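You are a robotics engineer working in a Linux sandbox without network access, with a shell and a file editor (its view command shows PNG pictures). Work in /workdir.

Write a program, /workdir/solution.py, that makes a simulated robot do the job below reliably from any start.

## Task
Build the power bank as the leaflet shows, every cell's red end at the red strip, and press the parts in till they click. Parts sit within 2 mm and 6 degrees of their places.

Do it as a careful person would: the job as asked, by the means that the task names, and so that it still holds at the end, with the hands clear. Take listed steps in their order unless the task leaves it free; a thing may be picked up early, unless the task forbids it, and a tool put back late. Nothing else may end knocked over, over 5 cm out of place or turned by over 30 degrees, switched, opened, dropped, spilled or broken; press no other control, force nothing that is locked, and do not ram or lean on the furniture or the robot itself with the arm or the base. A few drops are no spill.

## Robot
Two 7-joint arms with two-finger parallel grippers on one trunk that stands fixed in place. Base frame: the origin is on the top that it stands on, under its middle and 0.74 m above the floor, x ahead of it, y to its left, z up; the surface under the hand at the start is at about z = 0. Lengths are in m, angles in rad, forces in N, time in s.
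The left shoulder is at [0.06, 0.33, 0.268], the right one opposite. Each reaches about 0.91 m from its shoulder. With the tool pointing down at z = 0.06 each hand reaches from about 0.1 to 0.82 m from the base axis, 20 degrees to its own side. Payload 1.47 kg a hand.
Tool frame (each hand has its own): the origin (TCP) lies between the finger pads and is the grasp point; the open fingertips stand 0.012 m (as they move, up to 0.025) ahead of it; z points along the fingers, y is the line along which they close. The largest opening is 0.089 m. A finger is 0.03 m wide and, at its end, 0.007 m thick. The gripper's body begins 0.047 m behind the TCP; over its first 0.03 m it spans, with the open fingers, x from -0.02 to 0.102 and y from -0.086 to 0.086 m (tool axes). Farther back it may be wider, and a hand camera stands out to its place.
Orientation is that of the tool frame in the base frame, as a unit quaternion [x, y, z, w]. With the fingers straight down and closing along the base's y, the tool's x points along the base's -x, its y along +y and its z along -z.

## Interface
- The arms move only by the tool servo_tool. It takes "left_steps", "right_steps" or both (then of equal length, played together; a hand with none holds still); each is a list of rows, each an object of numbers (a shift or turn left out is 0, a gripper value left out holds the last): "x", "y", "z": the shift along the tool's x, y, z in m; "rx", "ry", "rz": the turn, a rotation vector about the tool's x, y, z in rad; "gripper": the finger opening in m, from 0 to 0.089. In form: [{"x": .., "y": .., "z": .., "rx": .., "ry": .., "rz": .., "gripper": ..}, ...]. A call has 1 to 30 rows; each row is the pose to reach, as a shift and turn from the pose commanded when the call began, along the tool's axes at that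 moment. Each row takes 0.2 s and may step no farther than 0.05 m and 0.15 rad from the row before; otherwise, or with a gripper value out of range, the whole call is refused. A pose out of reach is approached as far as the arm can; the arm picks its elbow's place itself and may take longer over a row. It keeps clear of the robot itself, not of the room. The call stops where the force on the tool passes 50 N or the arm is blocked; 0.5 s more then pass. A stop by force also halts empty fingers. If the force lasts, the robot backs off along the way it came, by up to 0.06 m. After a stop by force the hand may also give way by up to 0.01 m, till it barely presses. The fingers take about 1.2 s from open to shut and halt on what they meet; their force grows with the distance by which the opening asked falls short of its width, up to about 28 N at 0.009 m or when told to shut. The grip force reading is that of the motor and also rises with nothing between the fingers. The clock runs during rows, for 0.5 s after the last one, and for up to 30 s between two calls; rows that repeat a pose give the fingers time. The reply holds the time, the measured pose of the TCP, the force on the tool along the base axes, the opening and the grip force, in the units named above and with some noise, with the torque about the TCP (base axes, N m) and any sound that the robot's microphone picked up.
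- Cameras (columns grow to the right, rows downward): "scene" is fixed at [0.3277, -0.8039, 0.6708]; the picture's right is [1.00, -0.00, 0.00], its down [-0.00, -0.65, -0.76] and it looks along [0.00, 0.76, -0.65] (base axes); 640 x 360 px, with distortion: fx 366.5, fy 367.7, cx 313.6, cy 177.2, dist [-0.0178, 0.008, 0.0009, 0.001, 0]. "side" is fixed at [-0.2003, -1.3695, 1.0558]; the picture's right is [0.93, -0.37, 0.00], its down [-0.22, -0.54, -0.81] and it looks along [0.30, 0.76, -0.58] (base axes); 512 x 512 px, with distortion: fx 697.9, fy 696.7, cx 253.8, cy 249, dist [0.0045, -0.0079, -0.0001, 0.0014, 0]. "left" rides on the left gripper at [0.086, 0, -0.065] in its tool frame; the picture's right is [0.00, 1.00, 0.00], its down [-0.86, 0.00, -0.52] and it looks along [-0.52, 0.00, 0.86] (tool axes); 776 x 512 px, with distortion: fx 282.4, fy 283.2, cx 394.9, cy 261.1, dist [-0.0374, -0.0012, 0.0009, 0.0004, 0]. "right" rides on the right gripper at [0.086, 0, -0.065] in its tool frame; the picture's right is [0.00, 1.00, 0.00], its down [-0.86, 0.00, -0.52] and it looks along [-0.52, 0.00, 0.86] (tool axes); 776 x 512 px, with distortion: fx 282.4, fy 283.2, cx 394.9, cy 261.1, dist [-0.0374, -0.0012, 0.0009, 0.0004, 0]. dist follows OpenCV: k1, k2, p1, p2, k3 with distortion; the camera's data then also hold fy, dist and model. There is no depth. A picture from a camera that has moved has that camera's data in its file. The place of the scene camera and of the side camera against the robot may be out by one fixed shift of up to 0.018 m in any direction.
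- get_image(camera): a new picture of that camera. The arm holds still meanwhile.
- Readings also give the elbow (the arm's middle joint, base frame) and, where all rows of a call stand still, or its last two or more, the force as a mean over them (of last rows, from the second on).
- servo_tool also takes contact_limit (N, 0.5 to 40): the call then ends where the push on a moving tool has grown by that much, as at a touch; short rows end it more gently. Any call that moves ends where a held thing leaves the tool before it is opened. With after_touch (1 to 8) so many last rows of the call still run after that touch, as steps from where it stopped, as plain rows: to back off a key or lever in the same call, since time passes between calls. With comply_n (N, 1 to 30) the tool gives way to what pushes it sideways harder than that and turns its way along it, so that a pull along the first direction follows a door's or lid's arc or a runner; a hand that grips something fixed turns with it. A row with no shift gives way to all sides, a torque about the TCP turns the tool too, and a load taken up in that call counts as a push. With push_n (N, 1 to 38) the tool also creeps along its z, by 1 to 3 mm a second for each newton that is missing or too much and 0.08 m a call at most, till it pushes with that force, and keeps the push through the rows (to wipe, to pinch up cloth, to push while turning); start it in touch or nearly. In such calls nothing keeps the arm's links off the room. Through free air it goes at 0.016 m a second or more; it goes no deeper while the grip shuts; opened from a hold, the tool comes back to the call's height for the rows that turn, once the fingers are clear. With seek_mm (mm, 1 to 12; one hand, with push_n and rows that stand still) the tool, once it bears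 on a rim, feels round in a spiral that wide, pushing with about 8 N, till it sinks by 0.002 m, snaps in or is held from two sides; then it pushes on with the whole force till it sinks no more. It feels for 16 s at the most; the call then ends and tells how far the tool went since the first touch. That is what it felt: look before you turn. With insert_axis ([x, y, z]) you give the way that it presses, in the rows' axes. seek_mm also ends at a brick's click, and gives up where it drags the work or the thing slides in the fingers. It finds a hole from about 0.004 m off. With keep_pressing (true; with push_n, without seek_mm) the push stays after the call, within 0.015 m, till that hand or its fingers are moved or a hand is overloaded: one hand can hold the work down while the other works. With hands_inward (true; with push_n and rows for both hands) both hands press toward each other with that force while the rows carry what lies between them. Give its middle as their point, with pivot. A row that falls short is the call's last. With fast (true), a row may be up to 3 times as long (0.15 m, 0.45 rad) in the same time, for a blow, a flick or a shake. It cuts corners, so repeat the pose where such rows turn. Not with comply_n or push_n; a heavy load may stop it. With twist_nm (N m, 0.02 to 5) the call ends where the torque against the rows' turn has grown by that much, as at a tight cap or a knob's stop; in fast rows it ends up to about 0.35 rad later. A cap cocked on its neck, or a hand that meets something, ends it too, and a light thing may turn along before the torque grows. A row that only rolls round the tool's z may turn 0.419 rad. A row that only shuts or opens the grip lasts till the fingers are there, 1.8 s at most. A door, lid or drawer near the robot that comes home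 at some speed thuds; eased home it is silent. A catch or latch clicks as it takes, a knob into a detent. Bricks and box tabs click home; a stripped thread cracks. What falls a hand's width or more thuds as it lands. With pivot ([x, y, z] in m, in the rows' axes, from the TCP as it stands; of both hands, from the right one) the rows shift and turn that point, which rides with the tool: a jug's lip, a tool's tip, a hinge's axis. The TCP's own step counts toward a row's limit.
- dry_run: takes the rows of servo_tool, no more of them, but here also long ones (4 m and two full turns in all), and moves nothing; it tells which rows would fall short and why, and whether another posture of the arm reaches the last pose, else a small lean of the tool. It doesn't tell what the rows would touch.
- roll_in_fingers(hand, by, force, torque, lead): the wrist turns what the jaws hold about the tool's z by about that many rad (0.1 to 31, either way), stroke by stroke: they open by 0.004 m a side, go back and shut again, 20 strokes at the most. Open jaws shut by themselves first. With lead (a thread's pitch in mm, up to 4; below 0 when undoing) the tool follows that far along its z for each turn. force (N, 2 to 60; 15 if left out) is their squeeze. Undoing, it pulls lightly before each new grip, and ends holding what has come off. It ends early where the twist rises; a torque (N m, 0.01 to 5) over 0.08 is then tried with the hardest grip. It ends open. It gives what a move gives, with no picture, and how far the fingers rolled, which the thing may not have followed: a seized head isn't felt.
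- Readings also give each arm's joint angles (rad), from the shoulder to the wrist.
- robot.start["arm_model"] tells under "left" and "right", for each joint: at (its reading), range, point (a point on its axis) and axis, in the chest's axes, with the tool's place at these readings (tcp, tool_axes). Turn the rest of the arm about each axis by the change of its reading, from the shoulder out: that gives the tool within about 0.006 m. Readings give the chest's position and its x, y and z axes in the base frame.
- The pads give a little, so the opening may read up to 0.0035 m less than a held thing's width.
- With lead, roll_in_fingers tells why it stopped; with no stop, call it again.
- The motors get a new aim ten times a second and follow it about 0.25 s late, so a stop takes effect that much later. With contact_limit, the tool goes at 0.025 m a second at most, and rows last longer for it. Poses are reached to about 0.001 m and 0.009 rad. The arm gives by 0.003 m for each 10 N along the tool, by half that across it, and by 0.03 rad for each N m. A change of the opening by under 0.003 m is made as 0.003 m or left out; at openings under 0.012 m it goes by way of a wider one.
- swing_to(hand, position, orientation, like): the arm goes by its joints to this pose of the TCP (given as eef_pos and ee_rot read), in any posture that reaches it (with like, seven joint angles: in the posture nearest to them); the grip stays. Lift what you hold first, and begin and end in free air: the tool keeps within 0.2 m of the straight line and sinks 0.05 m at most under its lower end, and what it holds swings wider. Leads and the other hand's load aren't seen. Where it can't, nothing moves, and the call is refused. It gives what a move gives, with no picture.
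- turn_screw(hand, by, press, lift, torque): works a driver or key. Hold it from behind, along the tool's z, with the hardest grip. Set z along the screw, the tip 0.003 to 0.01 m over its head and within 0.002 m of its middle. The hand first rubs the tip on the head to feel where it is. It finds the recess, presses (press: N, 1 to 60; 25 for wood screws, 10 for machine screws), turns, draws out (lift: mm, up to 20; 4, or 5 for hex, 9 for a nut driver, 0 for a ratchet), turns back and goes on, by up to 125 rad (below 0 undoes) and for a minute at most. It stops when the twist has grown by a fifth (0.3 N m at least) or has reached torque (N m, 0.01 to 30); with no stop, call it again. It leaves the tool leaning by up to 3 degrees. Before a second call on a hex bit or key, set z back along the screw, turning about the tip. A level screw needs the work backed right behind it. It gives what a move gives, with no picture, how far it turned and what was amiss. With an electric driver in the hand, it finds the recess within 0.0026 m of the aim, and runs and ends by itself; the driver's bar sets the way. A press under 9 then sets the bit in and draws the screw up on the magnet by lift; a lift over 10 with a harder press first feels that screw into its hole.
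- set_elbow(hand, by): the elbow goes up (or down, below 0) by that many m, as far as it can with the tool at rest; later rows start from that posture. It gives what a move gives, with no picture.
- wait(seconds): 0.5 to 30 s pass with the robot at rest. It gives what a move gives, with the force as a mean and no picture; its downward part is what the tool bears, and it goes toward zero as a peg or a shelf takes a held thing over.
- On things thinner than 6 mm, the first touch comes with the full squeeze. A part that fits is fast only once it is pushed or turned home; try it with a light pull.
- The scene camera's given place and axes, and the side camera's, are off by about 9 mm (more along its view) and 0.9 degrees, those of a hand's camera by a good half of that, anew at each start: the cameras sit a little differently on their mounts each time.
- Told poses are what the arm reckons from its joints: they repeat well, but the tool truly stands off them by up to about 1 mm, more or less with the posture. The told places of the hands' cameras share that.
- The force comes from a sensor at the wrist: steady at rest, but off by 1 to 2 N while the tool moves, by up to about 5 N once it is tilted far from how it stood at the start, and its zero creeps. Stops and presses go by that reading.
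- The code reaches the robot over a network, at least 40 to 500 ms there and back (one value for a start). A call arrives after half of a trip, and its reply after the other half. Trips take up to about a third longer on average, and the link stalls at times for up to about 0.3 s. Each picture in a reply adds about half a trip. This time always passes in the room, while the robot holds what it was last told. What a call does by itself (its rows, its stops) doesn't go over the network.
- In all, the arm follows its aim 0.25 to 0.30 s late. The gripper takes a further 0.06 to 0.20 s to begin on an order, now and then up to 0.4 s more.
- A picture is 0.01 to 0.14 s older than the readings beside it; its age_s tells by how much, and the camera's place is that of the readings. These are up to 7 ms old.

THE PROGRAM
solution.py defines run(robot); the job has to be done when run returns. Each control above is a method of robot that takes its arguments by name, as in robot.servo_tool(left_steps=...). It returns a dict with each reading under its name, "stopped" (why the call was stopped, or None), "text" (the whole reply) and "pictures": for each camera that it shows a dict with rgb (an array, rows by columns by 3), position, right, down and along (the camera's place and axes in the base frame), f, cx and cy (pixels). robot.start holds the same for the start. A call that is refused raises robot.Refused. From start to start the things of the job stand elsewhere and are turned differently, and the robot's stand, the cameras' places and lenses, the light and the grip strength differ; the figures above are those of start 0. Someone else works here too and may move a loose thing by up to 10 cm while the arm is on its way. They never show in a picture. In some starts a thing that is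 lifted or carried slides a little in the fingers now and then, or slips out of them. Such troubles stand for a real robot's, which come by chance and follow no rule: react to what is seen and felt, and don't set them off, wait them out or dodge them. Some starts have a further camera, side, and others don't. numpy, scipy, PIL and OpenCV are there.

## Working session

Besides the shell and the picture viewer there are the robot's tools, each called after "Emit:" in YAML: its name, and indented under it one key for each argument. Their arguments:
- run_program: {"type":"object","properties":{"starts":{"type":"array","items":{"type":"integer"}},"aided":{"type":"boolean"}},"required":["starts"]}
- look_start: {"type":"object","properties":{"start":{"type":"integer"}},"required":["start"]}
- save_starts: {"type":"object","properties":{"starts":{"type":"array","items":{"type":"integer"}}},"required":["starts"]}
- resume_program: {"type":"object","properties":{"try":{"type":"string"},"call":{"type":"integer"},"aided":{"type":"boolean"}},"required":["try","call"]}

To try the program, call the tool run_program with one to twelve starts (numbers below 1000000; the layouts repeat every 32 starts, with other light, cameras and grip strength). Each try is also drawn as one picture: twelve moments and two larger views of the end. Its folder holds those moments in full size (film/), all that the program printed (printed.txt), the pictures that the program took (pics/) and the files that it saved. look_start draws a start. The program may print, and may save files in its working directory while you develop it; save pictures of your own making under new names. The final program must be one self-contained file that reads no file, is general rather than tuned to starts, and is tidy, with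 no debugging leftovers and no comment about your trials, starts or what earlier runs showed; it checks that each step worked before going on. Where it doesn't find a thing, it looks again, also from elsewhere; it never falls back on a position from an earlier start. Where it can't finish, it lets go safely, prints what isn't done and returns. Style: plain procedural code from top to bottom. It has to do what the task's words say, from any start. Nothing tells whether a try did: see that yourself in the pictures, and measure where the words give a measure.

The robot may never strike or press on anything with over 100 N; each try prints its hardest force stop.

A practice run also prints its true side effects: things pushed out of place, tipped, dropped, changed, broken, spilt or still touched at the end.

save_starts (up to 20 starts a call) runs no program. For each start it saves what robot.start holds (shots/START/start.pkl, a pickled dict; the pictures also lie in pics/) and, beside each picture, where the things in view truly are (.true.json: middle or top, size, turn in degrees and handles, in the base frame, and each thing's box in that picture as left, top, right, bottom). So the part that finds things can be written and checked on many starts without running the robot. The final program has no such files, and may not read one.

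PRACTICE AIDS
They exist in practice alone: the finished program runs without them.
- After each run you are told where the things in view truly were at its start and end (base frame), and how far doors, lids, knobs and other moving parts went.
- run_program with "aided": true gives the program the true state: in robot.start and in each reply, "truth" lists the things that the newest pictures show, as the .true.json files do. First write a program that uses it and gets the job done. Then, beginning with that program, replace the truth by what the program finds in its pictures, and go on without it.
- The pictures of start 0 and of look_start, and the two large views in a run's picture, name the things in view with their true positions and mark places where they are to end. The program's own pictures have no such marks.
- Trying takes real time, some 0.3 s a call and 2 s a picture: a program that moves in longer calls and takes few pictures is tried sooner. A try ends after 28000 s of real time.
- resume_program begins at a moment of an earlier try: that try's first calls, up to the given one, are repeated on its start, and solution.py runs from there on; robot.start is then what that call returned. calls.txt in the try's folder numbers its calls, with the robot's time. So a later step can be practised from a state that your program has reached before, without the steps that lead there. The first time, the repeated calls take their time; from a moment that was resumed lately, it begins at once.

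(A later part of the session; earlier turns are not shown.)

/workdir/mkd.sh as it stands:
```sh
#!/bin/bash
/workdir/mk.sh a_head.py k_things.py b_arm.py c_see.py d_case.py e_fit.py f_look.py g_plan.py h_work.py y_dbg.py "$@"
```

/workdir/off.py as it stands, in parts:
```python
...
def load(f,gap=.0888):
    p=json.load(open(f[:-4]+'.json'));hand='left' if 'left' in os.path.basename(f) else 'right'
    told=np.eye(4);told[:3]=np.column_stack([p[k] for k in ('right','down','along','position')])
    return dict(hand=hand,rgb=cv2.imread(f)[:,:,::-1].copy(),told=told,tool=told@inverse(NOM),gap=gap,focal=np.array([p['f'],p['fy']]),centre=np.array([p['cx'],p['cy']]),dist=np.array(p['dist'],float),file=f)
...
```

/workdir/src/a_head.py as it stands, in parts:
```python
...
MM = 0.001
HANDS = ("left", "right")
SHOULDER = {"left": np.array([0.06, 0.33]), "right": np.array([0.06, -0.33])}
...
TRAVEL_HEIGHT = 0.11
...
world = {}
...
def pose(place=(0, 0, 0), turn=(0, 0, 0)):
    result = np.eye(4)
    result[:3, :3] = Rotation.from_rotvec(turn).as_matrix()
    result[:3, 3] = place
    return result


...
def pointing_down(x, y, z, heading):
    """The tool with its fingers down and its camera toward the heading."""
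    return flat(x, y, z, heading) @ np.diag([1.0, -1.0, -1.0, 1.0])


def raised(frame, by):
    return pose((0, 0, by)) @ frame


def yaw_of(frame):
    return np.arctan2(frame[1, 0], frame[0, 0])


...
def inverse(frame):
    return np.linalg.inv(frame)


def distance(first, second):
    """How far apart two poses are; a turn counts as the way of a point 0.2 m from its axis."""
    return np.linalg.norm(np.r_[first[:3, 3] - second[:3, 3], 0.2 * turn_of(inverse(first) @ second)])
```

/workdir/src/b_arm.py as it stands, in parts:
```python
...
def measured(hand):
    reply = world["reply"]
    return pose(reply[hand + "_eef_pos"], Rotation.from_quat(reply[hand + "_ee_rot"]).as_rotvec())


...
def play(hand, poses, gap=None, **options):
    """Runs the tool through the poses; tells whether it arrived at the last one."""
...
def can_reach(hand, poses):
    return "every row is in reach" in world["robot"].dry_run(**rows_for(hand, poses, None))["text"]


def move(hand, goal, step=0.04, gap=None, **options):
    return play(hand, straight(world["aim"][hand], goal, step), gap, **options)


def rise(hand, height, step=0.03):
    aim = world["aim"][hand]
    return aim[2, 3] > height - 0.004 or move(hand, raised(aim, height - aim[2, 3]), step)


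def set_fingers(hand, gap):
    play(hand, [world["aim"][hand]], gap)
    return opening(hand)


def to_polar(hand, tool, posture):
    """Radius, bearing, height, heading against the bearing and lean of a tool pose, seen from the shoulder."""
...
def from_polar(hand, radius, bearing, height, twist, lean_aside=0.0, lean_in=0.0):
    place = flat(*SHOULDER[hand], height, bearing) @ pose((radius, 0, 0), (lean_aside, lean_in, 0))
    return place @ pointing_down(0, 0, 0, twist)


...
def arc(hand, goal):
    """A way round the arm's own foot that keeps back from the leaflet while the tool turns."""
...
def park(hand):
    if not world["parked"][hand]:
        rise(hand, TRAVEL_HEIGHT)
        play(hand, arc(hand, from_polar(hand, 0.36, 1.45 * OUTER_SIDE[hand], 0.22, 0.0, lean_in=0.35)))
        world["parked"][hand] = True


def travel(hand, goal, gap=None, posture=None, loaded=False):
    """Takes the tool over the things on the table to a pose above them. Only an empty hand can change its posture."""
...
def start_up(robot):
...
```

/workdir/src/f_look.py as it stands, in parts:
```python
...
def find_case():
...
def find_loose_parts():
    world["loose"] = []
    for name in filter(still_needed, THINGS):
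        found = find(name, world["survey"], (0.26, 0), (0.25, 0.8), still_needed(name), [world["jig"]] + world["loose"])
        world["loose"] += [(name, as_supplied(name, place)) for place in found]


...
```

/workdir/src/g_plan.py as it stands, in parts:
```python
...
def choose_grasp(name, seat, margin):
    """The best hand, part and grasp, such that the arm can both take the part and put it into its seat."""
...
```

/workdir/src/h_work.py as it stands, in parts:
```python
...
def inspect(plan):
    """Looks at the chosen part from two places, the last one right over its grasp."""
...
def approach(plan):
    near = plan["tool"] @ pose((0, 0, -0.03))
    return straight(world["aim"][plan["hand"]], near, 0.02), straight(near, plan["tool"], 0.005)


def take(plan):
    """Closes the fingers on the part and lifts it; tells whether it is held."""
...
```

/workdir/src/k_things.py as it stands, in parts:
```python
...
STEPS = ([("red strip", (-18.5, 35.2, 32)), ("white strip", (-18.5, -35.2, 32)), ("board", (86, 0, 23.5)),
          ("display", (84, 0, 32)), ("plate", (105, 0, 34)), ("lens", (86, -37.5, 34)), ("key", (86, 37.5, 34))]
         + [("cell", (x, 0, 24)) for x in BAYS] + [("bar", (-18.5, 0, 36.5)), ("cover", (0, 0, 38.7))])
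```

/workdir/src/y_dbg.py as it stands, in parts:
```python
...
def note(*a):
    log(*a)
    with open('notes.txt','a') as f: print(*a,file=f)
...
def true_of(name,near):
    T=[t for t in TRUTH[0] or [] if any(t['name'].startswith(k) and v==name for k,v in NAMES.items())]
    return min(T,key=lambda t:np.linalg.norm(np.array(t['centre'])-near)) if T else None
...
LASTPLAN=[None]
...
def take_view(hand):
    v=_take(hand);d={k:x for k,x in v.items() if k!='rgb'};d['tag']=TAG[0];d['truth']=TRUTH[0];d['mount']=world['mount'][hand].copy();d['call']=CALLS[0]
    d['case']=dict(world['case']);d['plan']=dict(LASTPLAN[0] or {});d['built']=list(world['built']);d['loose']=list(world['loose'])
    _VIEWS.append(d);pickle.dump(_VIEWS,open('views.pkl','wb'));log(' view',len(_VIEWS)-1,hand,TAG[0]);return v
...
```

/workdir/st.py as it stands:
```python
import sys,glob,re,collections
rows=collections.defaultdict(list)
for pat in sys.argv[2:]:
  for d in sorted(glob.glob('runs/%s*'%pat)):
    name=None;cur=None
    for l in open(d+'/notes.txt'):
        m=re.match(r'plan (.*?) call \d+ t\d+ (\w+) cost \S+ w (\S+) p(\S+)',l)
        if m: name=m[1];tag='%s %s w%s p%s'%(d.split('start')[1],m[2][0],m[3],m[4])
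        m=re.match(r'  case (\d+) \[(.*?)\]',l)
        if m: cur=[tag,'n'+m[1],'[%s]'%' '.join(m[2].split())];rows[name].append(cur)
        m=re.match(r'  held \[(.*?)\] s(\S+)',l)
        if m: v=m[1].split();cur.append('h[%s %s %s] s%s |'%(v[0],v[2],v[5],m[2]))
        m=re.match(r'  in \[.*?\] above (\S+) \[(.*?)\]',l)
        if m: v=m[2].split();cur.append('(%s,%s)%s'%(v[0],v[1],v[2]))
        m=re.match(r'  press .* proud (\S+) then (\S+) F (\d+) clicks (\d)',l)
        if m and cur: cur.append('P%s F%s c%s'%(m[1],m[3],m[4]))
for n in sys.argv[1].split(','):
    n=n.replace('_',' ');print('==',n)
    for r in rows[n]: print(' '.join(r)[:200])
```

View /workdir/v/m1.png

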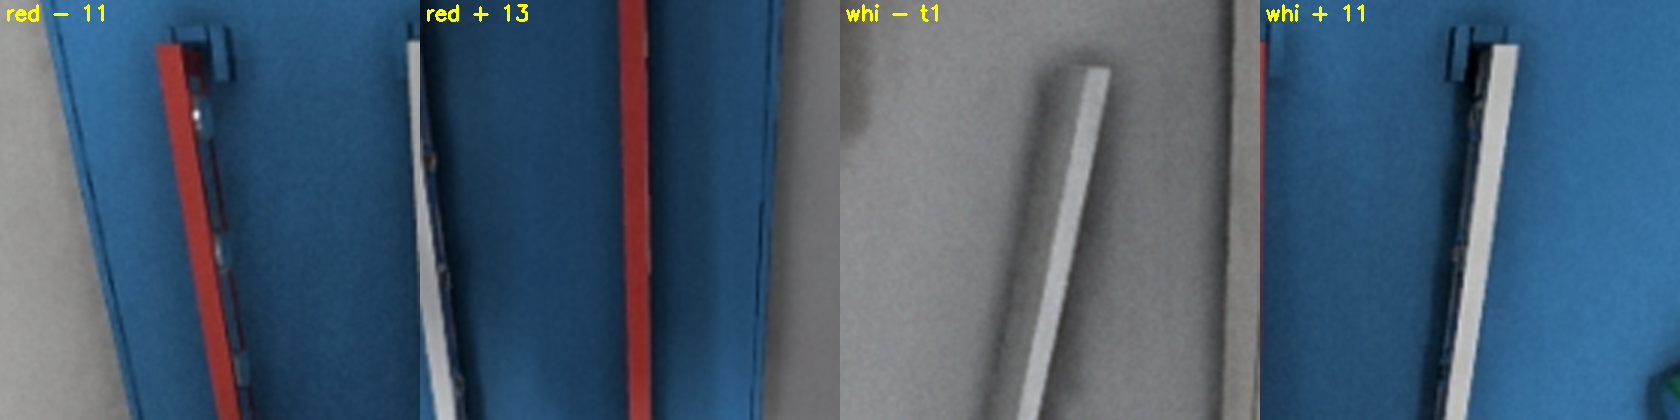

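```bash
cd /workdir; python3 - <<'E'
import glob,re,numpy as np
for d in sorted(glob.glob('runs/024_*')+glob.glob('runs/026_*')):
    for l in open(d+'/notes.txt'):
        m=re.match(r'plan (.*?) call (\d+) .*?\[(.*?)\]',l)
        if m: name=m[1];call=m[2];P=np.array(m[3].split(),float)
        m=re.match(r'  held \[(.*?)\] s(\S+) op (\S+) true \[(.*?)\] (\S+) tilt ?(\S*)',l)
        if m:
            t=np.array(m[4].split(),float)
            if np.abs(t).max()>2.6 or (m[6] and 3<float(m[6])<170) or abs(float(m[5]))>2: print(d[5:],name,call,l.strip())
        m=re.match(r'  close (\S+)(.*)',l)
        if m:
            Q=[np.array(q.split(),float) for q in re.findall(r'\[(.*?)\]',m[2])[::2]]
            if not Q or min(np.linalg.norm((q-P)[:2]) for q in Q)>9: print(d[5:],name,call,P,l.strip()[:110])
E
python3 st.py plate,lens,key,bar,cover 024 026 | cut -c1-170
```

```text
026_start1 white strip 203 [423.6  83.2  16. ] close 0.035
026_start1 white strip 203 [423.6  83.2  16. ] close 0.13
026_start10 cell 558 held [ 0.2 -0.1  0.1  0.7 -0.  -0.1] s0.85 op 18.0 true [-0.  -0.7  1.2] 3 tilt
026_start11 cell 649 [170.  20.  12.] close 0.035 [167.7  30.4  10.6] 121 s1.00 true [0.  0.8 0.5] 1 tilt ;
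026_start12 board 237 [464.  681.   22.5] close 0.035
026_start12 board 237 [464.  681.   22.5] close 0.13 [349.1 801.9  22.6] -90 s0.39 true [908.  -26.2   3.7] 0 tilt 0;
026_start13 cell 399 held [ 0.1  0.1  0.1 -0.2  0.  -1.1] s0.68 op 65.6 true [0.4 0.1 2.1] 3 tilt
026_start2 board 137 held [ 0.2 -0.3 -0.5  0.   0.1  0. ] s1.00 op 39.1 true [-0.3  0.3 -0.3] 0 tilt 4
026_start4 red strip 67 held [-0.   0.5 -0.  -0.  -0.1 -0.5] s0.61 op 4.1 true [-11.5  -0.2   0.2] 0 tilt 2
026_start4 red strip 67 held [-0.   0.6 -0.  -0.  -0.1 -0.5] s0.61 op 4.1 true [-12.4   0.3   0.6] 0 tilt 1
026_start4 red strip 67 held [-0.   0.5  0.  -0.  -0.  -0.4] s0.61 op 4.1 true [-12.4  -0.5   0. ] 0 tilt 0
026_start4 red strip 173 [ 159.8 -132.6   17.3] close 0.035 [ 148.6 -131.2   16.6] 175 s1.00 true [ 0.6 -0.1  0.9] 0 tilt 0;
026_start4 display 371 held [0.5 0.2 2.6 0.  0.5 0.1] s0.75 op 28.1 true [-0.5  0.2  2.3] 1 tilt 4
026_start5 plate 190 held [-0.3  0.1  1.6 -0.2 -0.  -0. ] s0.58 op 2.9 true [-0.4  0.2  2.8] -0 tilt 0
026_start5 cell 388 held [-0.7 -1.9  0.6 -0.1 -0.  -0.5] s0.61 op 65.5 true [-0.7  0.6  0.5] -3 tilt
026_start5 cell 520 [ 10. 426.  12.] close 0.035 [ -1.  429.6   8.1] -46 s1.00 true [1.8 1.1 0.9] -1 tilt ;
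026_start6 cell 459 held [-0.4 -0.   0.5  0.3  0.   0.1] s0.53 op 18.1 true [0.9 3.5 0.3] 1 tilt
026_start8 cell 466 held [-0.1 -0.3  3.2  4.4  0.   0. ] s0.47 op 18.1 true [0.5 0.4 7.8] -35 tilt
== plate
9 r w3 p0 n7 [-0.5 -0.3 -0.7 -0.1] h[0.3 0.5 -0.1] s1.00 | (0.4,-0.)4.8 P0.3 F10 c0
10 l w3 p0 n7 [0. 0.5 -0. -0.1] h[0.3 0.2 0.] s0.50 | (0.4,0.2)12.8 (-0.1,-0.1)13.2 (0.3,0.2)13.4 (-0.2,0.5)13.7 (-0.2,-1.1)3.9 P-0.1 F10 c0
11 r w3 p1 n14 [0.5 0.2 0.8 0.] h[-0.6 1.5 -0.1] s1.00 | (0.4,-0.3)5.8 P-0.3 F10 c0
13 r w3 p1 n16 [-0.1 -1. 0.8 0.9] h[-0.6 0.3 -0.1] s0.64 | (0.1,-0.4)5.2 P-0.1 F10 c0
14 r w3 p0 n6 [0.1 0.4 -0. 0.] h[-0.2 1.1 -0.] s1.00 | (0.3,0.3)11.9 (-0.8,0.5)13.4 (0.8,0.2)5.5 P-0.3 F10 c0
2 r w3 p1 n16 [-0.5 -0. 0.1 0.2] h[0.7 -0. 0.1] s0.67 | (0.2,0.2)4.5 P-0.3 F10 c0
4 r w3 p1 n15 [-0.6 0. 0.2 0.1] h[-0.1 0.1 -0.] s0.50 | (0.4,-0.4)4. P-0.5 F10 c0
5 r w3 p1 n5 [-0.8 -0. -0.1 0.] h[-0.3 1.6 -0.] s0.58 | (0.2,0.4)5.7 P-0.4 F10 c0
6 r w3 p0 n4 [0.2 0.7 0. -0.1] h[0.4 1. -0.1] s1.00 | (-0.,0.4)7.2 P-0.1 F10 c0
8 r w3 p1 n15 [0.1 0.3 0.4 0.] h[-0.7 -0.2 -0.1] s0.50 | (0.2,0.2)4.6 P-0.1 F10 c0
== lens
9 r w4 p-1 n12 [0.2 -0.2 -0.1 0.1] h[-0. -0.1 -0.] s0.43 | (-0.1,-0.2)1.8 P-0.1 F10 c0
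10 l w4 p0 n2 [-0.4 -0.7 0. 0.3] h[-0.2 2.8 -0.] s0.43 | (0.1,-0.)14.3 (0.5,1.5)14.3 (0.4,-0.7)12.9 (1.,-0.6)3.2 P0.3 F10 c0
11 r w4 p1 n3 [-0.4 -0.2 0.2 0.3] h[-0.1 0.6 -0.] s1.00 | (0.4,-0.6)4.1 P-0.4 F10 c0
13 r w4 p1 n3 [-0.6 -0.3 0.2 0.5] h[-0.1 0.7 -0.] s0.50 | (0.4,0.5)13.4 (0.2,0.3)13.3 (-0.2,-0.8)2.4 P-0.2 F10 c0
14 r w4 p1 n2 [-0.6 -0.6 0.2 0.5] h[-0.2 1.1 0.] s0.38 | (-0.,-0.4)3.7 P-0.2 F10 c0
2 r w4 p1 n3 [0.5 -0.3 0.1 0.1] h[-0. 0.2 -0.] s0.50 | (0.1,-0.2)2.7 P-0.3 F10 c0
4 r w4 p1 n4 [0.6 -0.7 0. 0.1] h[-0.2 4.7 -0.] s0.29 | (-0.1,-0.1)3.2 P-0.1 F10 c0
5 r w4 p1 n3 [-0.1 -0.6 0.3 0.4] h[0. 0. -0.] s0.25 | (-0.,-0.)2.9 P-0.2 F10 c0
6 r w4 p0 n4 [-0.4 0.2 -0. -0.3] h[0. -0. 0.] s0.25 | (0.3,-0.4)4.9 P-0.2 F10 c0
8 r w4 p1 n3 [-0.6 -0.6 0.2 0.4] h[-0. -0. 0.] s0.00 | (0.2,-0.1)2.9 P0.0 F10 c0
== key
9 r w4 p-1 n11 [1.1 0.3 -0.4 0.1] h[-0. -0.2 0.] s0.38 | (-0.6,0.2)3. P0.0 F10 c0
10 l w4 p0 n1 [-0.1 -0.4 0. -0.] h[-0.2 3.6 0.] s0.29 | (0.6,0.6)13.9 (0.3,1.4)13.7 (-0.1,-0.3)2.8 P-0.1 F10 c0
11 r w4 p1 n2 [-1.3 1.2 0.1 -1.4] h[-0.2 3.8 -0.] s0.14 | (0.7,-0.3)7.7 (-0.5,0.7)13.4 (-0.2,-0.7)13.3 (0.9,0.1)3. P-0.1 F10 c0
13 r w4 p1 n1 [0.9 -0.3 -0. -0.] h[-0. 0. -0.] s0.00 | (0.,0.9)13.2 (-0.2,1.1)13.4 (0.7,-0.3)3.5 P0.1 F10 c0
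14 r w4 p1 n1 [1.3 -0.2 -0. -0.] h[0. -0. -0.] s0.00 | (0.4,-0.5)3.9 P-0.2 F10 c0
2 r w4 p1 n2 [-0.9 1.5 0. -1.3] h[0. -0. 0.] s0.00 | (-0.1,-0.1)2.5 P-0.2 F10 c0
4 r w4 p1 n2 [-0.9 1. 0. -0.7] h[0. 0. -0.] s0.00 | (0.3,0.6)3.2 P-0.5 F10 c0
5 r w4 p-1 n9 [0.2 0.9 -0.2 -0.4] h[0.1 1.3 -0.] s0.50 | (-0.,0.2)3.2 P-0.4 F10 c0
6 r w4 p1 n1 [-0.4 -0.8 0. -0.] h[-0. -0. 0.] s0.00 | (-0.3,-0.1)3. P-0.1 F10 c0
8 r w4 p1 n2 [-0.4 0.8 -0. -1.3] h[-0.1 2.3 0.] s0.25 | (-0.2,0.5)13.9 (-0.2,0.2)13.8 (0.8,-0.1)3.5 P-0.1 F10 c0
== bar
9 r w18 p0 n2 [-0.4 0.3 0.1 -0.1] h[-0.3 1.5 0.3] s1.00 | (-0.4,0.1)3. P1.5 F22 c1
10 l w18 p0 n4 [0.2 -1. 0.2 0.] h[-0.3 1.3 -0.7] s1.00 | (0.2,-0.4)3.3 P1.1 F22 c1
13 r w18 p0 n2 [0.7 -0. 0.1 -0.5] h[0.3 1.6 -0.1] s1.00 | (-0.2,0.1)4.2 P1.0 F22 c1
14 r w18 p0 n4 [0.1 0.1 0.1 -0.] h[1. 1.7 0.1] s1.00 | (0.3,0.5)2.7 P0.9 F14 c1
2 r w18 p1 n4 [0. 0.2 -0. -0.2] h[0.1 0.8 0.1] s1.00 | (0.2,0.2)2.7 P0.9 F22 c1
8 r w18 p0 n4 [-0.3 -0.1 0.4 -0.] h[0.1 1.4 0.] s1.00 | (-0.5,0.6)3.2 P1.2 F22 c1
== cover
9 r w16 p0 n0 [0. -0. 0. 0.] h[-0.4 -1.4 0.2] s0.75 | (-0.1,-0.3)2.3 P1.3 F22 c1
10 l w16 p0 n0 [0. 0. 0. 0.] h[0.3 0.7 -0.2] s1.00 | (0.4,-0.1)4.9 (-0.5,1.)6.6 (0.1,-0.7)4.5 (0.8,-0.3)2.4 P1.3 F22 c1
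13 l w16 p-1 n0 [0. 0. 0. 0.] h[1.1 0.5 0.8] s0.93 | (-0.2,0.5)2.8 P2.0 F22 c1
14 r w16 p0 n0 [0. 0. 0. 0.] h[0. -0.9 0.] s0.97 | (0.4,0.2)4.5 (-0.1,0.3)4.8 (0.3,-0.1)1.8 P1.0 F22 c1
2 r w16 p1 n0 [0. 0. 0. 0.] h[0.2 0.6 0.] s1.00 | (0.,0.3)1.8 P0.8 F30 c1
8 r w16 p0 n0 [0. -0. 0. -0.] h[-2.3 -1.1 -0.1] s0.71 | (-0.1,0.2)3. P1.2 F22 c1
```

```bash
cd /workdir; head -8 runs/026_start4/notes.txt | cut -c1-150; grep -B12 ' view 20' runs/026_start4/log.txt | cut -c1-150; echo; grep -A40 '!! 294' runs/026_start2/notes.txt | cut -c1-150 | head -24; grep -B3 -A26 '!! 296' runs/026_start8/notes.txt | cut -c1-150
```

```text
case right [20, 19, 18, 19, 18] [320.2 -19.8 -90.7]
case left [19, 18, 14, 17, 18] [321.  -20.7 -90.2]
plan red strip call 61 t94 left cost 0.7 w 4 p0  [450. 306.  21.] r391 tw1.7 lean 0.00 0.00
  close 0.035 [449.5 298.   21.1] 92 s0.75 true [12.   1.1  0.4] 0 tilt 0;
plan red strip call 67 t130 left cost 0.2 w 4 p0  [449.5 298.   21.1] r391 tw1.7 lean 0.00 0.00
  case 13 [-0.1  0.1  0.1 -0. ] view 20
  held [-0.   0.5 -0.  -0.  -0.1 -0.5] s0.61 op 4.1 true [-11.5  -0.2   0.2] 0 tilt 2
  in [0. 0.] above 11.0 [ 0.3  1.  15.1 -0.1] call 79
 mv 66 l t130 at [449.4 306.  125.4] miss [-0.6  0.   0.5 -4.2 -1.5 -1.5] F [ 0.3 -0.3  0.5] op 60.0    q 0.1 -0.1 -0.1 2.5 -0.0 0.8 1.7
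 view 19 left red strip
  found red strip 0.60 [450. 298.  21.] 93
  close 0.035 [449.5 298.   21.1] 92 s0.75 true [12.   1.1  0.4] 0 tilt 0;
plan red strip call 67 t130 left cost 0.2 w 4 p0  [449.5 298.   21.1] r391 tw1.7 lean 0.00 0.00
 mv 69 l t132 at [449.7 306.3 125.2] miss [-0.2  0.3  0.2 -0.5 -1.1  0.3] F [ 0.5 -0.1 -0.1] op 16.1    q 0.1 -0.1 -0.1 2.5 -0.0 0.8 1.7
 mv 70 l t133 at [449.1 297.8  70.4] miss [-0.4 -0.2  0.4  2.8  2.9  4.9] F [ 0.7  0.4 -0.1] op 16.1    q 0.2 0.0 -0.1 2.5 -0.0 0.6 1.7
 mv 71 l t135 at [449.2 297.9  40.4] miss [-0.3 -0.1  0.4  4.2  4.3 -3.6] F [ 0.5 -0.3 -0.2] op 16.1 {'contact_limit': 5}   q 0.2 0.1 -0.1 2.5 0.0 0.5
 mv 72 l t136 at [449.1 297.9  40.4] miss [-0.3 -0.1  0.3  3.3  3.4 -0. ] F [0.3 0.1 0.2] op 4.1    q 0.2 0.1 -0.1 2.5 0.0 0.5 1.7
 mv 73 l t138 at [449.6 298.   70.2] miss [ 0.2  0.   0.1  2.7 -0.1 -2.9] F [ 0.5 -0.3 -0.2] op 4.1    q 0.2 0.0 -0.1 2.5 0.0 0.6 1.7
 mv 74 l t139 at [449.4 298.  115. ] miss [-0.1 -0.   0.   1.4 -1.4 -3.6] F [ 0.7  0.  -0.5] op 4.1    q 0.2 -0.1 -0.1 2.5 -0.0 0.7 1.7
 mv 75 l t143 at [357.1  -2.6 109.7] miss [ 0.8 -0.1 -0.3 -2.8  0.  -1.5] F [ 0.5 -0.1 -0.3] op 4.1    q 0.5 0.1 0.4 2.3 -0.0 0.7 2.4
 view 20 left red strip
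  case 13 [-0.1  0.1  0.1 -0. ] view 20

!! 294 left  stopped in row 11 (left hand): the held thing left the tool; the commanded pose is now the measured one
  lost 0.0231 [323.3  79.7 109.2]
plan cell None
plan cell call 319 t520 left cost 0.9 w 65 p0  [314. 300.  12.] r256 tw-1.6 lean 0.00 0.00
  close 0.035 [315.6 301.4  12.6] -98 s1.00 true [1.3 0.6 1.4] -0 tilt ;
plan cell call 327 t544 left cost 0.2 w 65 p0  [315.6 301.4  12.6] r257 tw-1.6 lean 0.00 0.00
  case 13 [-0.6  0.6 -0.  -0. ] view 58
  held [ 0.2  0.2 -0.7  0.   0.   0. ] s0.94 op 64.9 true [ 0.9  0.8 -1.4] 0 tilt 
  in [0. 0.] above -0.7 [ 0.3 -0.  11.3 -0.1] call 340
  press cell True proud 0.0 then -0.7 F 22 clicks 1
  after true [ 1.1 -0.4  0. ] -0 tilt 
plan cell call 352 t582 left cost 0.6 w 65 p0  [300. 200.  12.] r273 tw-1.2 lean 0.00 0.00
  close 0.035 [301.8 200.3  12.9] 82 s1.00 true [-1.3 -0.4  1.1] -0 tilt ;
plan cell call 359 t591 left cost 0.2 w 65 p0  [301.8 200.3  12.9] r274 tw-1.2 lean 0.00 0.00
  case 6 [ 1.  -0.3  0.2  0.3] view 62
  held [ 0.  -0.2 -1.3  0.   0.  -0. ] s0.88 op 65.3 true [-1.1 -0.   0.1] -0 tilt 
  in [0. 0.] above 0.3 [ 0.1 -0.2 11.7 -0. ] call 372
  press cell True proud -0.1 then -0.3 F 22 clicks 1
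  after true [-0.3  0.3  0. ] -0 tilt 
plan cell call 384 t633 left cost 0.7 w 65 p0  [344. 398.  12.] r292 tw0.1 lean 0.00 0.00
  close 0.035 [342.8 398.7  15. ] 20 s1.00 true [ 0.9 -1.1  1. ] 0 tilt ;
plan cell call 391 t640 left cost 0.2 w 65 p0  [342.8 398.7  15. ] r291 tw0.1 lean 0.00 0.00
  case 15 [-1.  -0.  -0.  -0.3] view 66
  held [-0.3 -0.2  0.7  0.  -0.   0. ] s0.74 op 64.9 true [0.3 0.3 0.4] 1 tilt 
plan cell call 281 t441 right cost 0.6 w 65 p1  [278. -50.  12.] r355 tw-2.4 lean 0.00 0.00
  close 0.035 [277.  -49.3  13.1] -87 s1.00 true [1.8 0.9 0.9] -0 tilt ;
plan cell call 287 t448 right cost 0.2 w 65 p1  [277.  -49.3  13.1] r355 tw-2.4 lean 0.00 0.00
!! 296 right  stopped in row 3 (right hand): the held thing left the tool; the commanded pose is now the measured one
  lost 0.0484 [ 318.8 -124.5  110.4]
plan cell None
plan cell call 321 t491 left cost 0.9 w 65 p0  [274.  18.  12.] r378 tw-0.5 lean 0.00 0.00
  close 0.035 [274.   16.2  13.5] -86 s1.00 true [-0.8  0.1  0.5] -1 tilt ;
plan cell call 327 t501 left cost 0.4 w 65 p0  [274.   16.2  13.5] r380 tw-0.5 lean 0.00 0.00
!! 335 left  stopped in row 1 (left hand): the held thing left the tool; the commanded pose is now the measured one
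  lost 0.0 [ 318.5 -128.5  109.7]
plan cell None
plan cell call 361 t540 right cost 0.9 w 65 p1  [268.  18.  12.] r405 tw-2.5 lean 0.00 0.00
  close 0.035 [266.9  18.3  12.7] -87 s1.00 true [1.3 1.  0.3] -0 tilt ;
plan cell call 367 t554 right cost 0.2 w 65 p1  [266.9  18.3  12.7] r405 tw-2.5 lean 0.00 0.00
  case 13 [-0.2 -0.1 -0.1 -0.4] view 68
  held [-0.4 -0.9 -0.3 -0.  -0.  -0. ] s0.74 op 65.2 true [ 2.1 -0.9  0. ] -0 tilt 
  in [0. 0.] above 0.0 [-0.1  0.1 12.6 -0.2] call 380
  press cell True proud 0.0 then -0.3 F 14 clicks 1
  after true [ 2.1 -0.1  0. ] 0 tilt 
plan cell call 391 t588 right cost 0.9 w 18.4 p1  [272.  52.  12.] r437 tw2.1 lean 0.00 0.00
  close 0.035 [271.8  52.6  11.4] 93 s1.00 true [-1.6 -0.1  2.6] -0 tilt ;
plan cell call 398 t594 right cost 0.9 w 65 p1  [270.  86.  12.] r466 tw-2.6 lean 0.00 0.00
  close 0.035 [269.7  86.6  12.7] -87 s1.00 true [1.6 0.2 1.3] -0 tilt ;
plan cell call 404 t601 right cost 0.4 w 65 p1  [269.7  86.6  12.7] r466 tw-2.6 lean 0.00 0.00
  case 13 [ 0.1  0.  -0.2 -0. ] view 74
  held [-0.4 -0.8 -0.4  0.  -0.   0.1] s0.94 op 64.8 true [ 1.6 -0.5 -0.4] 0 tilt 
  in [0. 0.] above 0.3 [ 0.  -0.1 12.7  0.2] call 417
  press cell True proud 0.1 then -0.2 F 14 clicks 1
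  after true [ 1.7 -0.2  0. ] 0 tilt 
```

```bash
cd /workdir; python3 - <<'E'
import pickle,numpy as np
s=pickle.load(open('shots/7/start.pkl','rb'))
for h in ('left','right'):
    m=s['arm_model'][h]
    for j in (m['joints'] if 'joints' in m else []): print(h,j['range'],np.round(j['point'],3),np.round(j['axis'],2))
    print({k:v for k,v in m.items() if k!='joints'})
E
grep -A6 'plan cell call 520' runs/026_start5/notes.txt | cut -c1-200; grep -E '^ (mv|swing) (51[0-9]|52[0-7]) ' runs/026_start5/log.txt | sed -E 's/miss.*op/ /' | cut -c1-230 | tail -9; grep -A40 '!! 739' runs/026_start11/notes.txt | cut -c1-190; grep -B12 '!! 739' runs/026_start11/notes.txt | cut -c1-150
```

```text
{'at': [1.29748, -0.53669, -0.93515, 2.15967, -0.43616, 1.34355, -2.60141], 'range': [[-3.05433, 3.05433], [-2.02458, 2.05949], [-3.05433, 3.05433], [-0.05236, 3.15905], [-3.05433, 3.05433], [-1.65806, 3.10669], [-3.05433, 3.05433]], 'point': [[0.06, 0.33, 0.0], [0.06, 0.33, 0.0], [0.0196, 0.4742, 0.2518], [0.0675, 0.4599, 0.2678], [0.384, 0.3081, 0.2592], [0.384, 0.3081, 0.2592], [0.4492, 0.269, 0.1622]], 'axis': [[0.0, 0.0, -1.0], [0.9629, 0.2699, 0.0], [0.138, -0.4923, -0.8594], [0.385, 0.8262, -0.4114], [-0.8355, 0.5013, 0.225], [0.5146, 0.8574, 0.0002], [-0.0004, 0.0, 1.0]], 'slides': [False, False, False, False, False, False, False], 'tcp': [0.4493, 0.269, 0.0124], 'tool_axes': [[-1.0, 0.0003, -0.0004], [0.0003, 1.0, 0.0], [0.0004, 0.0, -1.0]]}
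{'at': [0.64228, -0.11659, -0.1412, 2.1005, -0.01798, 1.15663, -2.63231], 'range': [[-3.05433, 3.05433], [-2.02458, 2.05949], [-3.05433, 3.05433], [-0.05236, 3.15905], [-3.05433, 3.05433], [-1.65806, 3.10669], [-3.05433, 3.05433]], 'point': [[0.06, -0.33, 0.0], [0.06, -0.33, 0.0], [0.0327, -0.3504, 0.291], [0.0785, -0.3254, 0.2971], [0.3801, -0.1586, 0.2302], [0.3801, -0.1586, 0.2302], [0.4465, -0.1215, 0.1332]], 'axis': [[0.0, 0.0, 1.0], [-0.599, 0.8008, 0.0], [-0.0932, -0.0697, 0.9932], [-0.4812, 0.8765, 0.0164], [0.7993, 0.4463, -0.4023], [-0.4876, 0.8731, -0.0001], [0.0001, -0.0001, -1.0]], 'slides': [False, False, False, False, False, False, False], 'tcp': [0.4465, -0.1215, -0.0166], 'tool_axes': [[-1.0, 0.0, -0.0001], [0.0, 1.0, -0.0001], [0.0001, -0.0001, -1.0]]}
plan cell call 520 t933 left cost 4.6 w 65 p-1  [ 10. 426.  12.] r106 tw0.6 lean -0.24 0.33
!! 526 left left hand out of reach, approached as far as the arm can: row 20 (row 20: joint 1, 6 at its end (1 is at the shoulder); short by 0.006 m and 0.035 rad None
  reset posture
!! 532 left left hand out of reach, approached as far as the arm can: row 20 (row 20: joint 1, 6 at its end (1 is at the shoulder); short by 0.013 m and 0.052 rad None
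  close 0.035 [ -1.  429.6   8.1] -46 s1.00 true [1.8 1.1 0.9] -1 tilt ;
plan cell call 533 t982 left cost 2.5 w 65 p-1  [ -1.  429.6   8.1] r114 tw0.2 lean -0.08 0.39
  reset posture
 mv 517 l t930 at [269.1  94.4  56.9]   0.0 {'push_n': 14}   q 1.8 0.5 -1.2 2.3 -2.4 -0.8 0.0
 mv 518 l t931 at [269.4  94.6  56.9]   0.0 {'push_n': 22}  heard: snap q 1.8 0.5 -1.2 2.3 -2.4 -0.8 0.0
 mv 519 l t933 at [268.5  94.  101.8]   0.0    q 2.0 0.5 -1.4 2.3 -2.5 -0.9 0.1
 mv 521 l t934 at [268.7  94.6 110.1]   0.0    q 2.0 0.5 -1.4 2.3 -2.5 -0.9 0.2
 mv 522 l t941 at [351.6 448.1 259.8]   0.0    q 1.3 0.8 -2.3 2.4 -2.2 -1.2 1.6
 mv 523 l t944 at [366.9 587.7 300.4]   0.0    q 0.8 0.7 -2.1 2.1 -2.1 -1.2 2.2
 swing 524 l t949 [-0.97, -0.66, 0.24, 2.58, 0.26, 0.71, -0.2] [-0.5 -0.3 -0.3] 
 swing 525 l t957 [-2.5, 0.45, 2.2, 2.07, 2.48, -0.94, -2.49] [-0.3 -0.2  0.1] 
 mv 526 l t962 at [ 32.  526.9 170.2]   76.8   left hand out of reach, approached as far as the arm can: row 20 (row 20: joint 1, 6 at its end (1 is at the shoulder); short by 0.006 m and 0.035 rad) q -3.1 1.6 2.1 2.6 2.2 -1.7 -1.
!! 739 right  stopped in row 6 (right hand): the held thing left the tool; the commanded pose is now the measured one
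  lost 0.0 [  69.3 -133.2  102.4]
plan cell None
plan cell call 766 t1143 right cost 6.0 w 18.4 p1  [  48. -216.   12.] r115 tw-0.2 lean 0.02 0.14
  close 0.035 [  48.3 -210.     9.7] 175 s0.97 true [ 0.   3.  -0.7] -0 tilt ;
plan cell call 771 t1164 right cost 4.7 w 18.4 p1  [  48.3 -210.     9.7] r121 tw-0.2 lean 0.02 0.14
  no reach
plan cell call 772 t1164 right cost 5.8 w 18.4 p1  [  48.3 -210.     9.7] r121 tw-0.2 lean -0.11 0.17
  close 0.035 [  47.5 -218.     9.4] 175 s0.69 true [-0.1 -5.1 -0.4] -0 tilt ;
plan cell call 778 t1168 right cost 6.7 w 18.4 p1  [  47.5 -218.     9.4] r113 tw-0.3 lean -0.24 0.20
  reset posture
  reset posture
!! 792 right right hand out of reach, approached as far as the arm can: row 28 (row 28: the arm would meet the robot's body; short by 0.021 m and 0.07 rad) None
  close 0.035 [  48.4 -211.5    9.4] 175 s0.93 true [ 0.2  1.5 -0.4] -0 tilt ;
plan cell call 793 t1219 right cost 6.1 w 18.4 p1  [  48.4 -211.5    9.4] r119 tw-0.2 lean -0.11 0.16
  close 0.035 [  48.3 -210.2    9.4] 175 s1.00 true [ 0.   2.9 -0.4] -0 tilt ;
plan cell call 799 t1223 right cost 5.8 w 18.4 p1  [  48.3 -210.2    9.4] r120 tw-0.2 lean -0.11 0.17
  no reach
plan cell call 800 t1223 right cost 7.0 w 18.4 p1  [  48.3 -210.2    9.4] r121 tw-0.2 lean 0.05 0.28
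  reset posture
  reset posture
  close 0.035 [  48.4 -212.9    7.7] 175 s0.99 true [0.4 0.1 1.3] -0 tilt ;
  after true [1.1 0.  0. ] 0 tilt 
plan cell call 715 t1076 right cost 5.0 w 18.4 p1  [  66. -206.   12.] r124 tw-0.0 lean 0.00 0.14
  close 0.035 [  65.4 -202.4    9.8] 175 s0.97 true [ 0.1  3.6 -0.8] 0 tilt ;
plan cell call 722 t1099 right cost 4.0 w 18.4 p1  [  65.4 -202.4    9.8] r128 tw-0.1 lean 0.01 0.14
  no reach
plan cell call 723 t1099 right cost 4.8 w 18.4 p1  [  65.4 -202.4    9.8] r128 tw-0.1 lean 0.01 0.14
  close 0.035 [  65.2 -202.7    9.7] 174 s0.97 true [-0.1  3.3 -0.7] 1 tilt ;
plan cell call 726 t1100 right cost 4.8 w 18.4 p1  [  65.2 -202.7    9.7] r127 tw-0.1 lean 0.01 0.14
  no reach
plan cell call 727 t1100 right cost 6.3 w 18.4 p1  [  65.2 -202.7    9.7] r128 tw-0.1 lean 0.02 0.28
  close 0.035 [  65.2 -206.4    6.4] 174 s1.00 true [ 0.3 -0.3  2.6] 1 tilt ;
plan cell call 733 t1105 right cost 6.6 w 18.4 p1  [  65.2 -206.4    6.4] r124 tw-0.1 lean 0.01 0.28
!! 739 right  stopped in row 6 (right hand): the held thing left the tool; the commanded pose is now the measured one
```

```bash
cd /workdir; cat > src/t_x.py <<'E'
def run(robot):
    start_up(robot);find_case();find_loose_parts()
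    rng=np.random.default_rng(int(abs(world['case']['left'][0,3])*1e7)%100000)
    seats={n:pose(np.multiply(p,MM)) for n,p in STEPS[::-1]}
    for name in ['red strip','white strip','board','display','plate','lens','key','cell','cell','bar','cover']:
        try:
            plan=choose_grasp(name,seats[name],0.01)
            if plan is None: continue
            TAG[0]='';inspect(plan);plan=choose_grasp(name,seats[name],0.01)
            if plan is None or distance(plan['hover'],world['aim'][plan['hand']])>.1: continue
            hand=plan['hand'];LASTPLAN[0]=plan
            if not can_reach(hand,sum(approach(plan),[])): continue
            world['loose']=[p for p in world['loose'] if p is not plan['part']]
            if take(plan):
                s=world['case'][hand]@seats[name]@inverse(plan['held']);way=arc(hand,raised(s,TRAVEL_HEIGHT-s[2,3]))
                k=int(np.clip(rng.uniform(.15,1.15),0,.999)*len(way));play(hand,way[:k+1])
                if name!='cover' and rng.random()<.55:
                    ax=np.array([1.,0,0]) if rng.random()<.7 else np.array([0,1.,0])
                    move(hand,raised(world['aim'][hand],.02)@pose(turn=ax*rng.choice([-1,1])*rng.uniform(.4,.8)*(.4 if ax[1] and 'strip' in name else 1)))
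                set_fingers(hand,.089)
            at=measured(hand)[:3,3];rise(hand,.14);move(hand,pointing_down(*world['aim'][hand][:3,3],yaw_of(world['aim'][hand])))
            TAG[0]='first '+name;take_view(hand)
            t=true_of(name,at*(1,1,0));c=np.array(t['centre']) if t else at
            if np.linalg.norm((c-at)[:2])>.2: c=at
            note('drop',name,at*1000,c*1000,t and (t['yaw'],t.get('tilt')),'view',len(_VIEWS))
            c=c+rng.normal(0,.012,3)
            hand=min(HANDS,key=lambda h:abs(np.linalg.norm(c[:2]-SHOULDER[h])-.42))
            r,b=to_polar(hand,pointing_down(*c,0),0)[:2];TAG[0]='drop '+name
            for tw in (-2.3,-.8,.8,2.3):
                travel(hand,from_polar(hand,np.clip(r,.26,.66),b,.11,tw),.089,0);take_view(hand)
        except robot.Refused as e: note('refused',e);break
    for h in HANDS: park(h)
E
./mkd.sh t_x.py
```

```text
1136 ../solution.py
```

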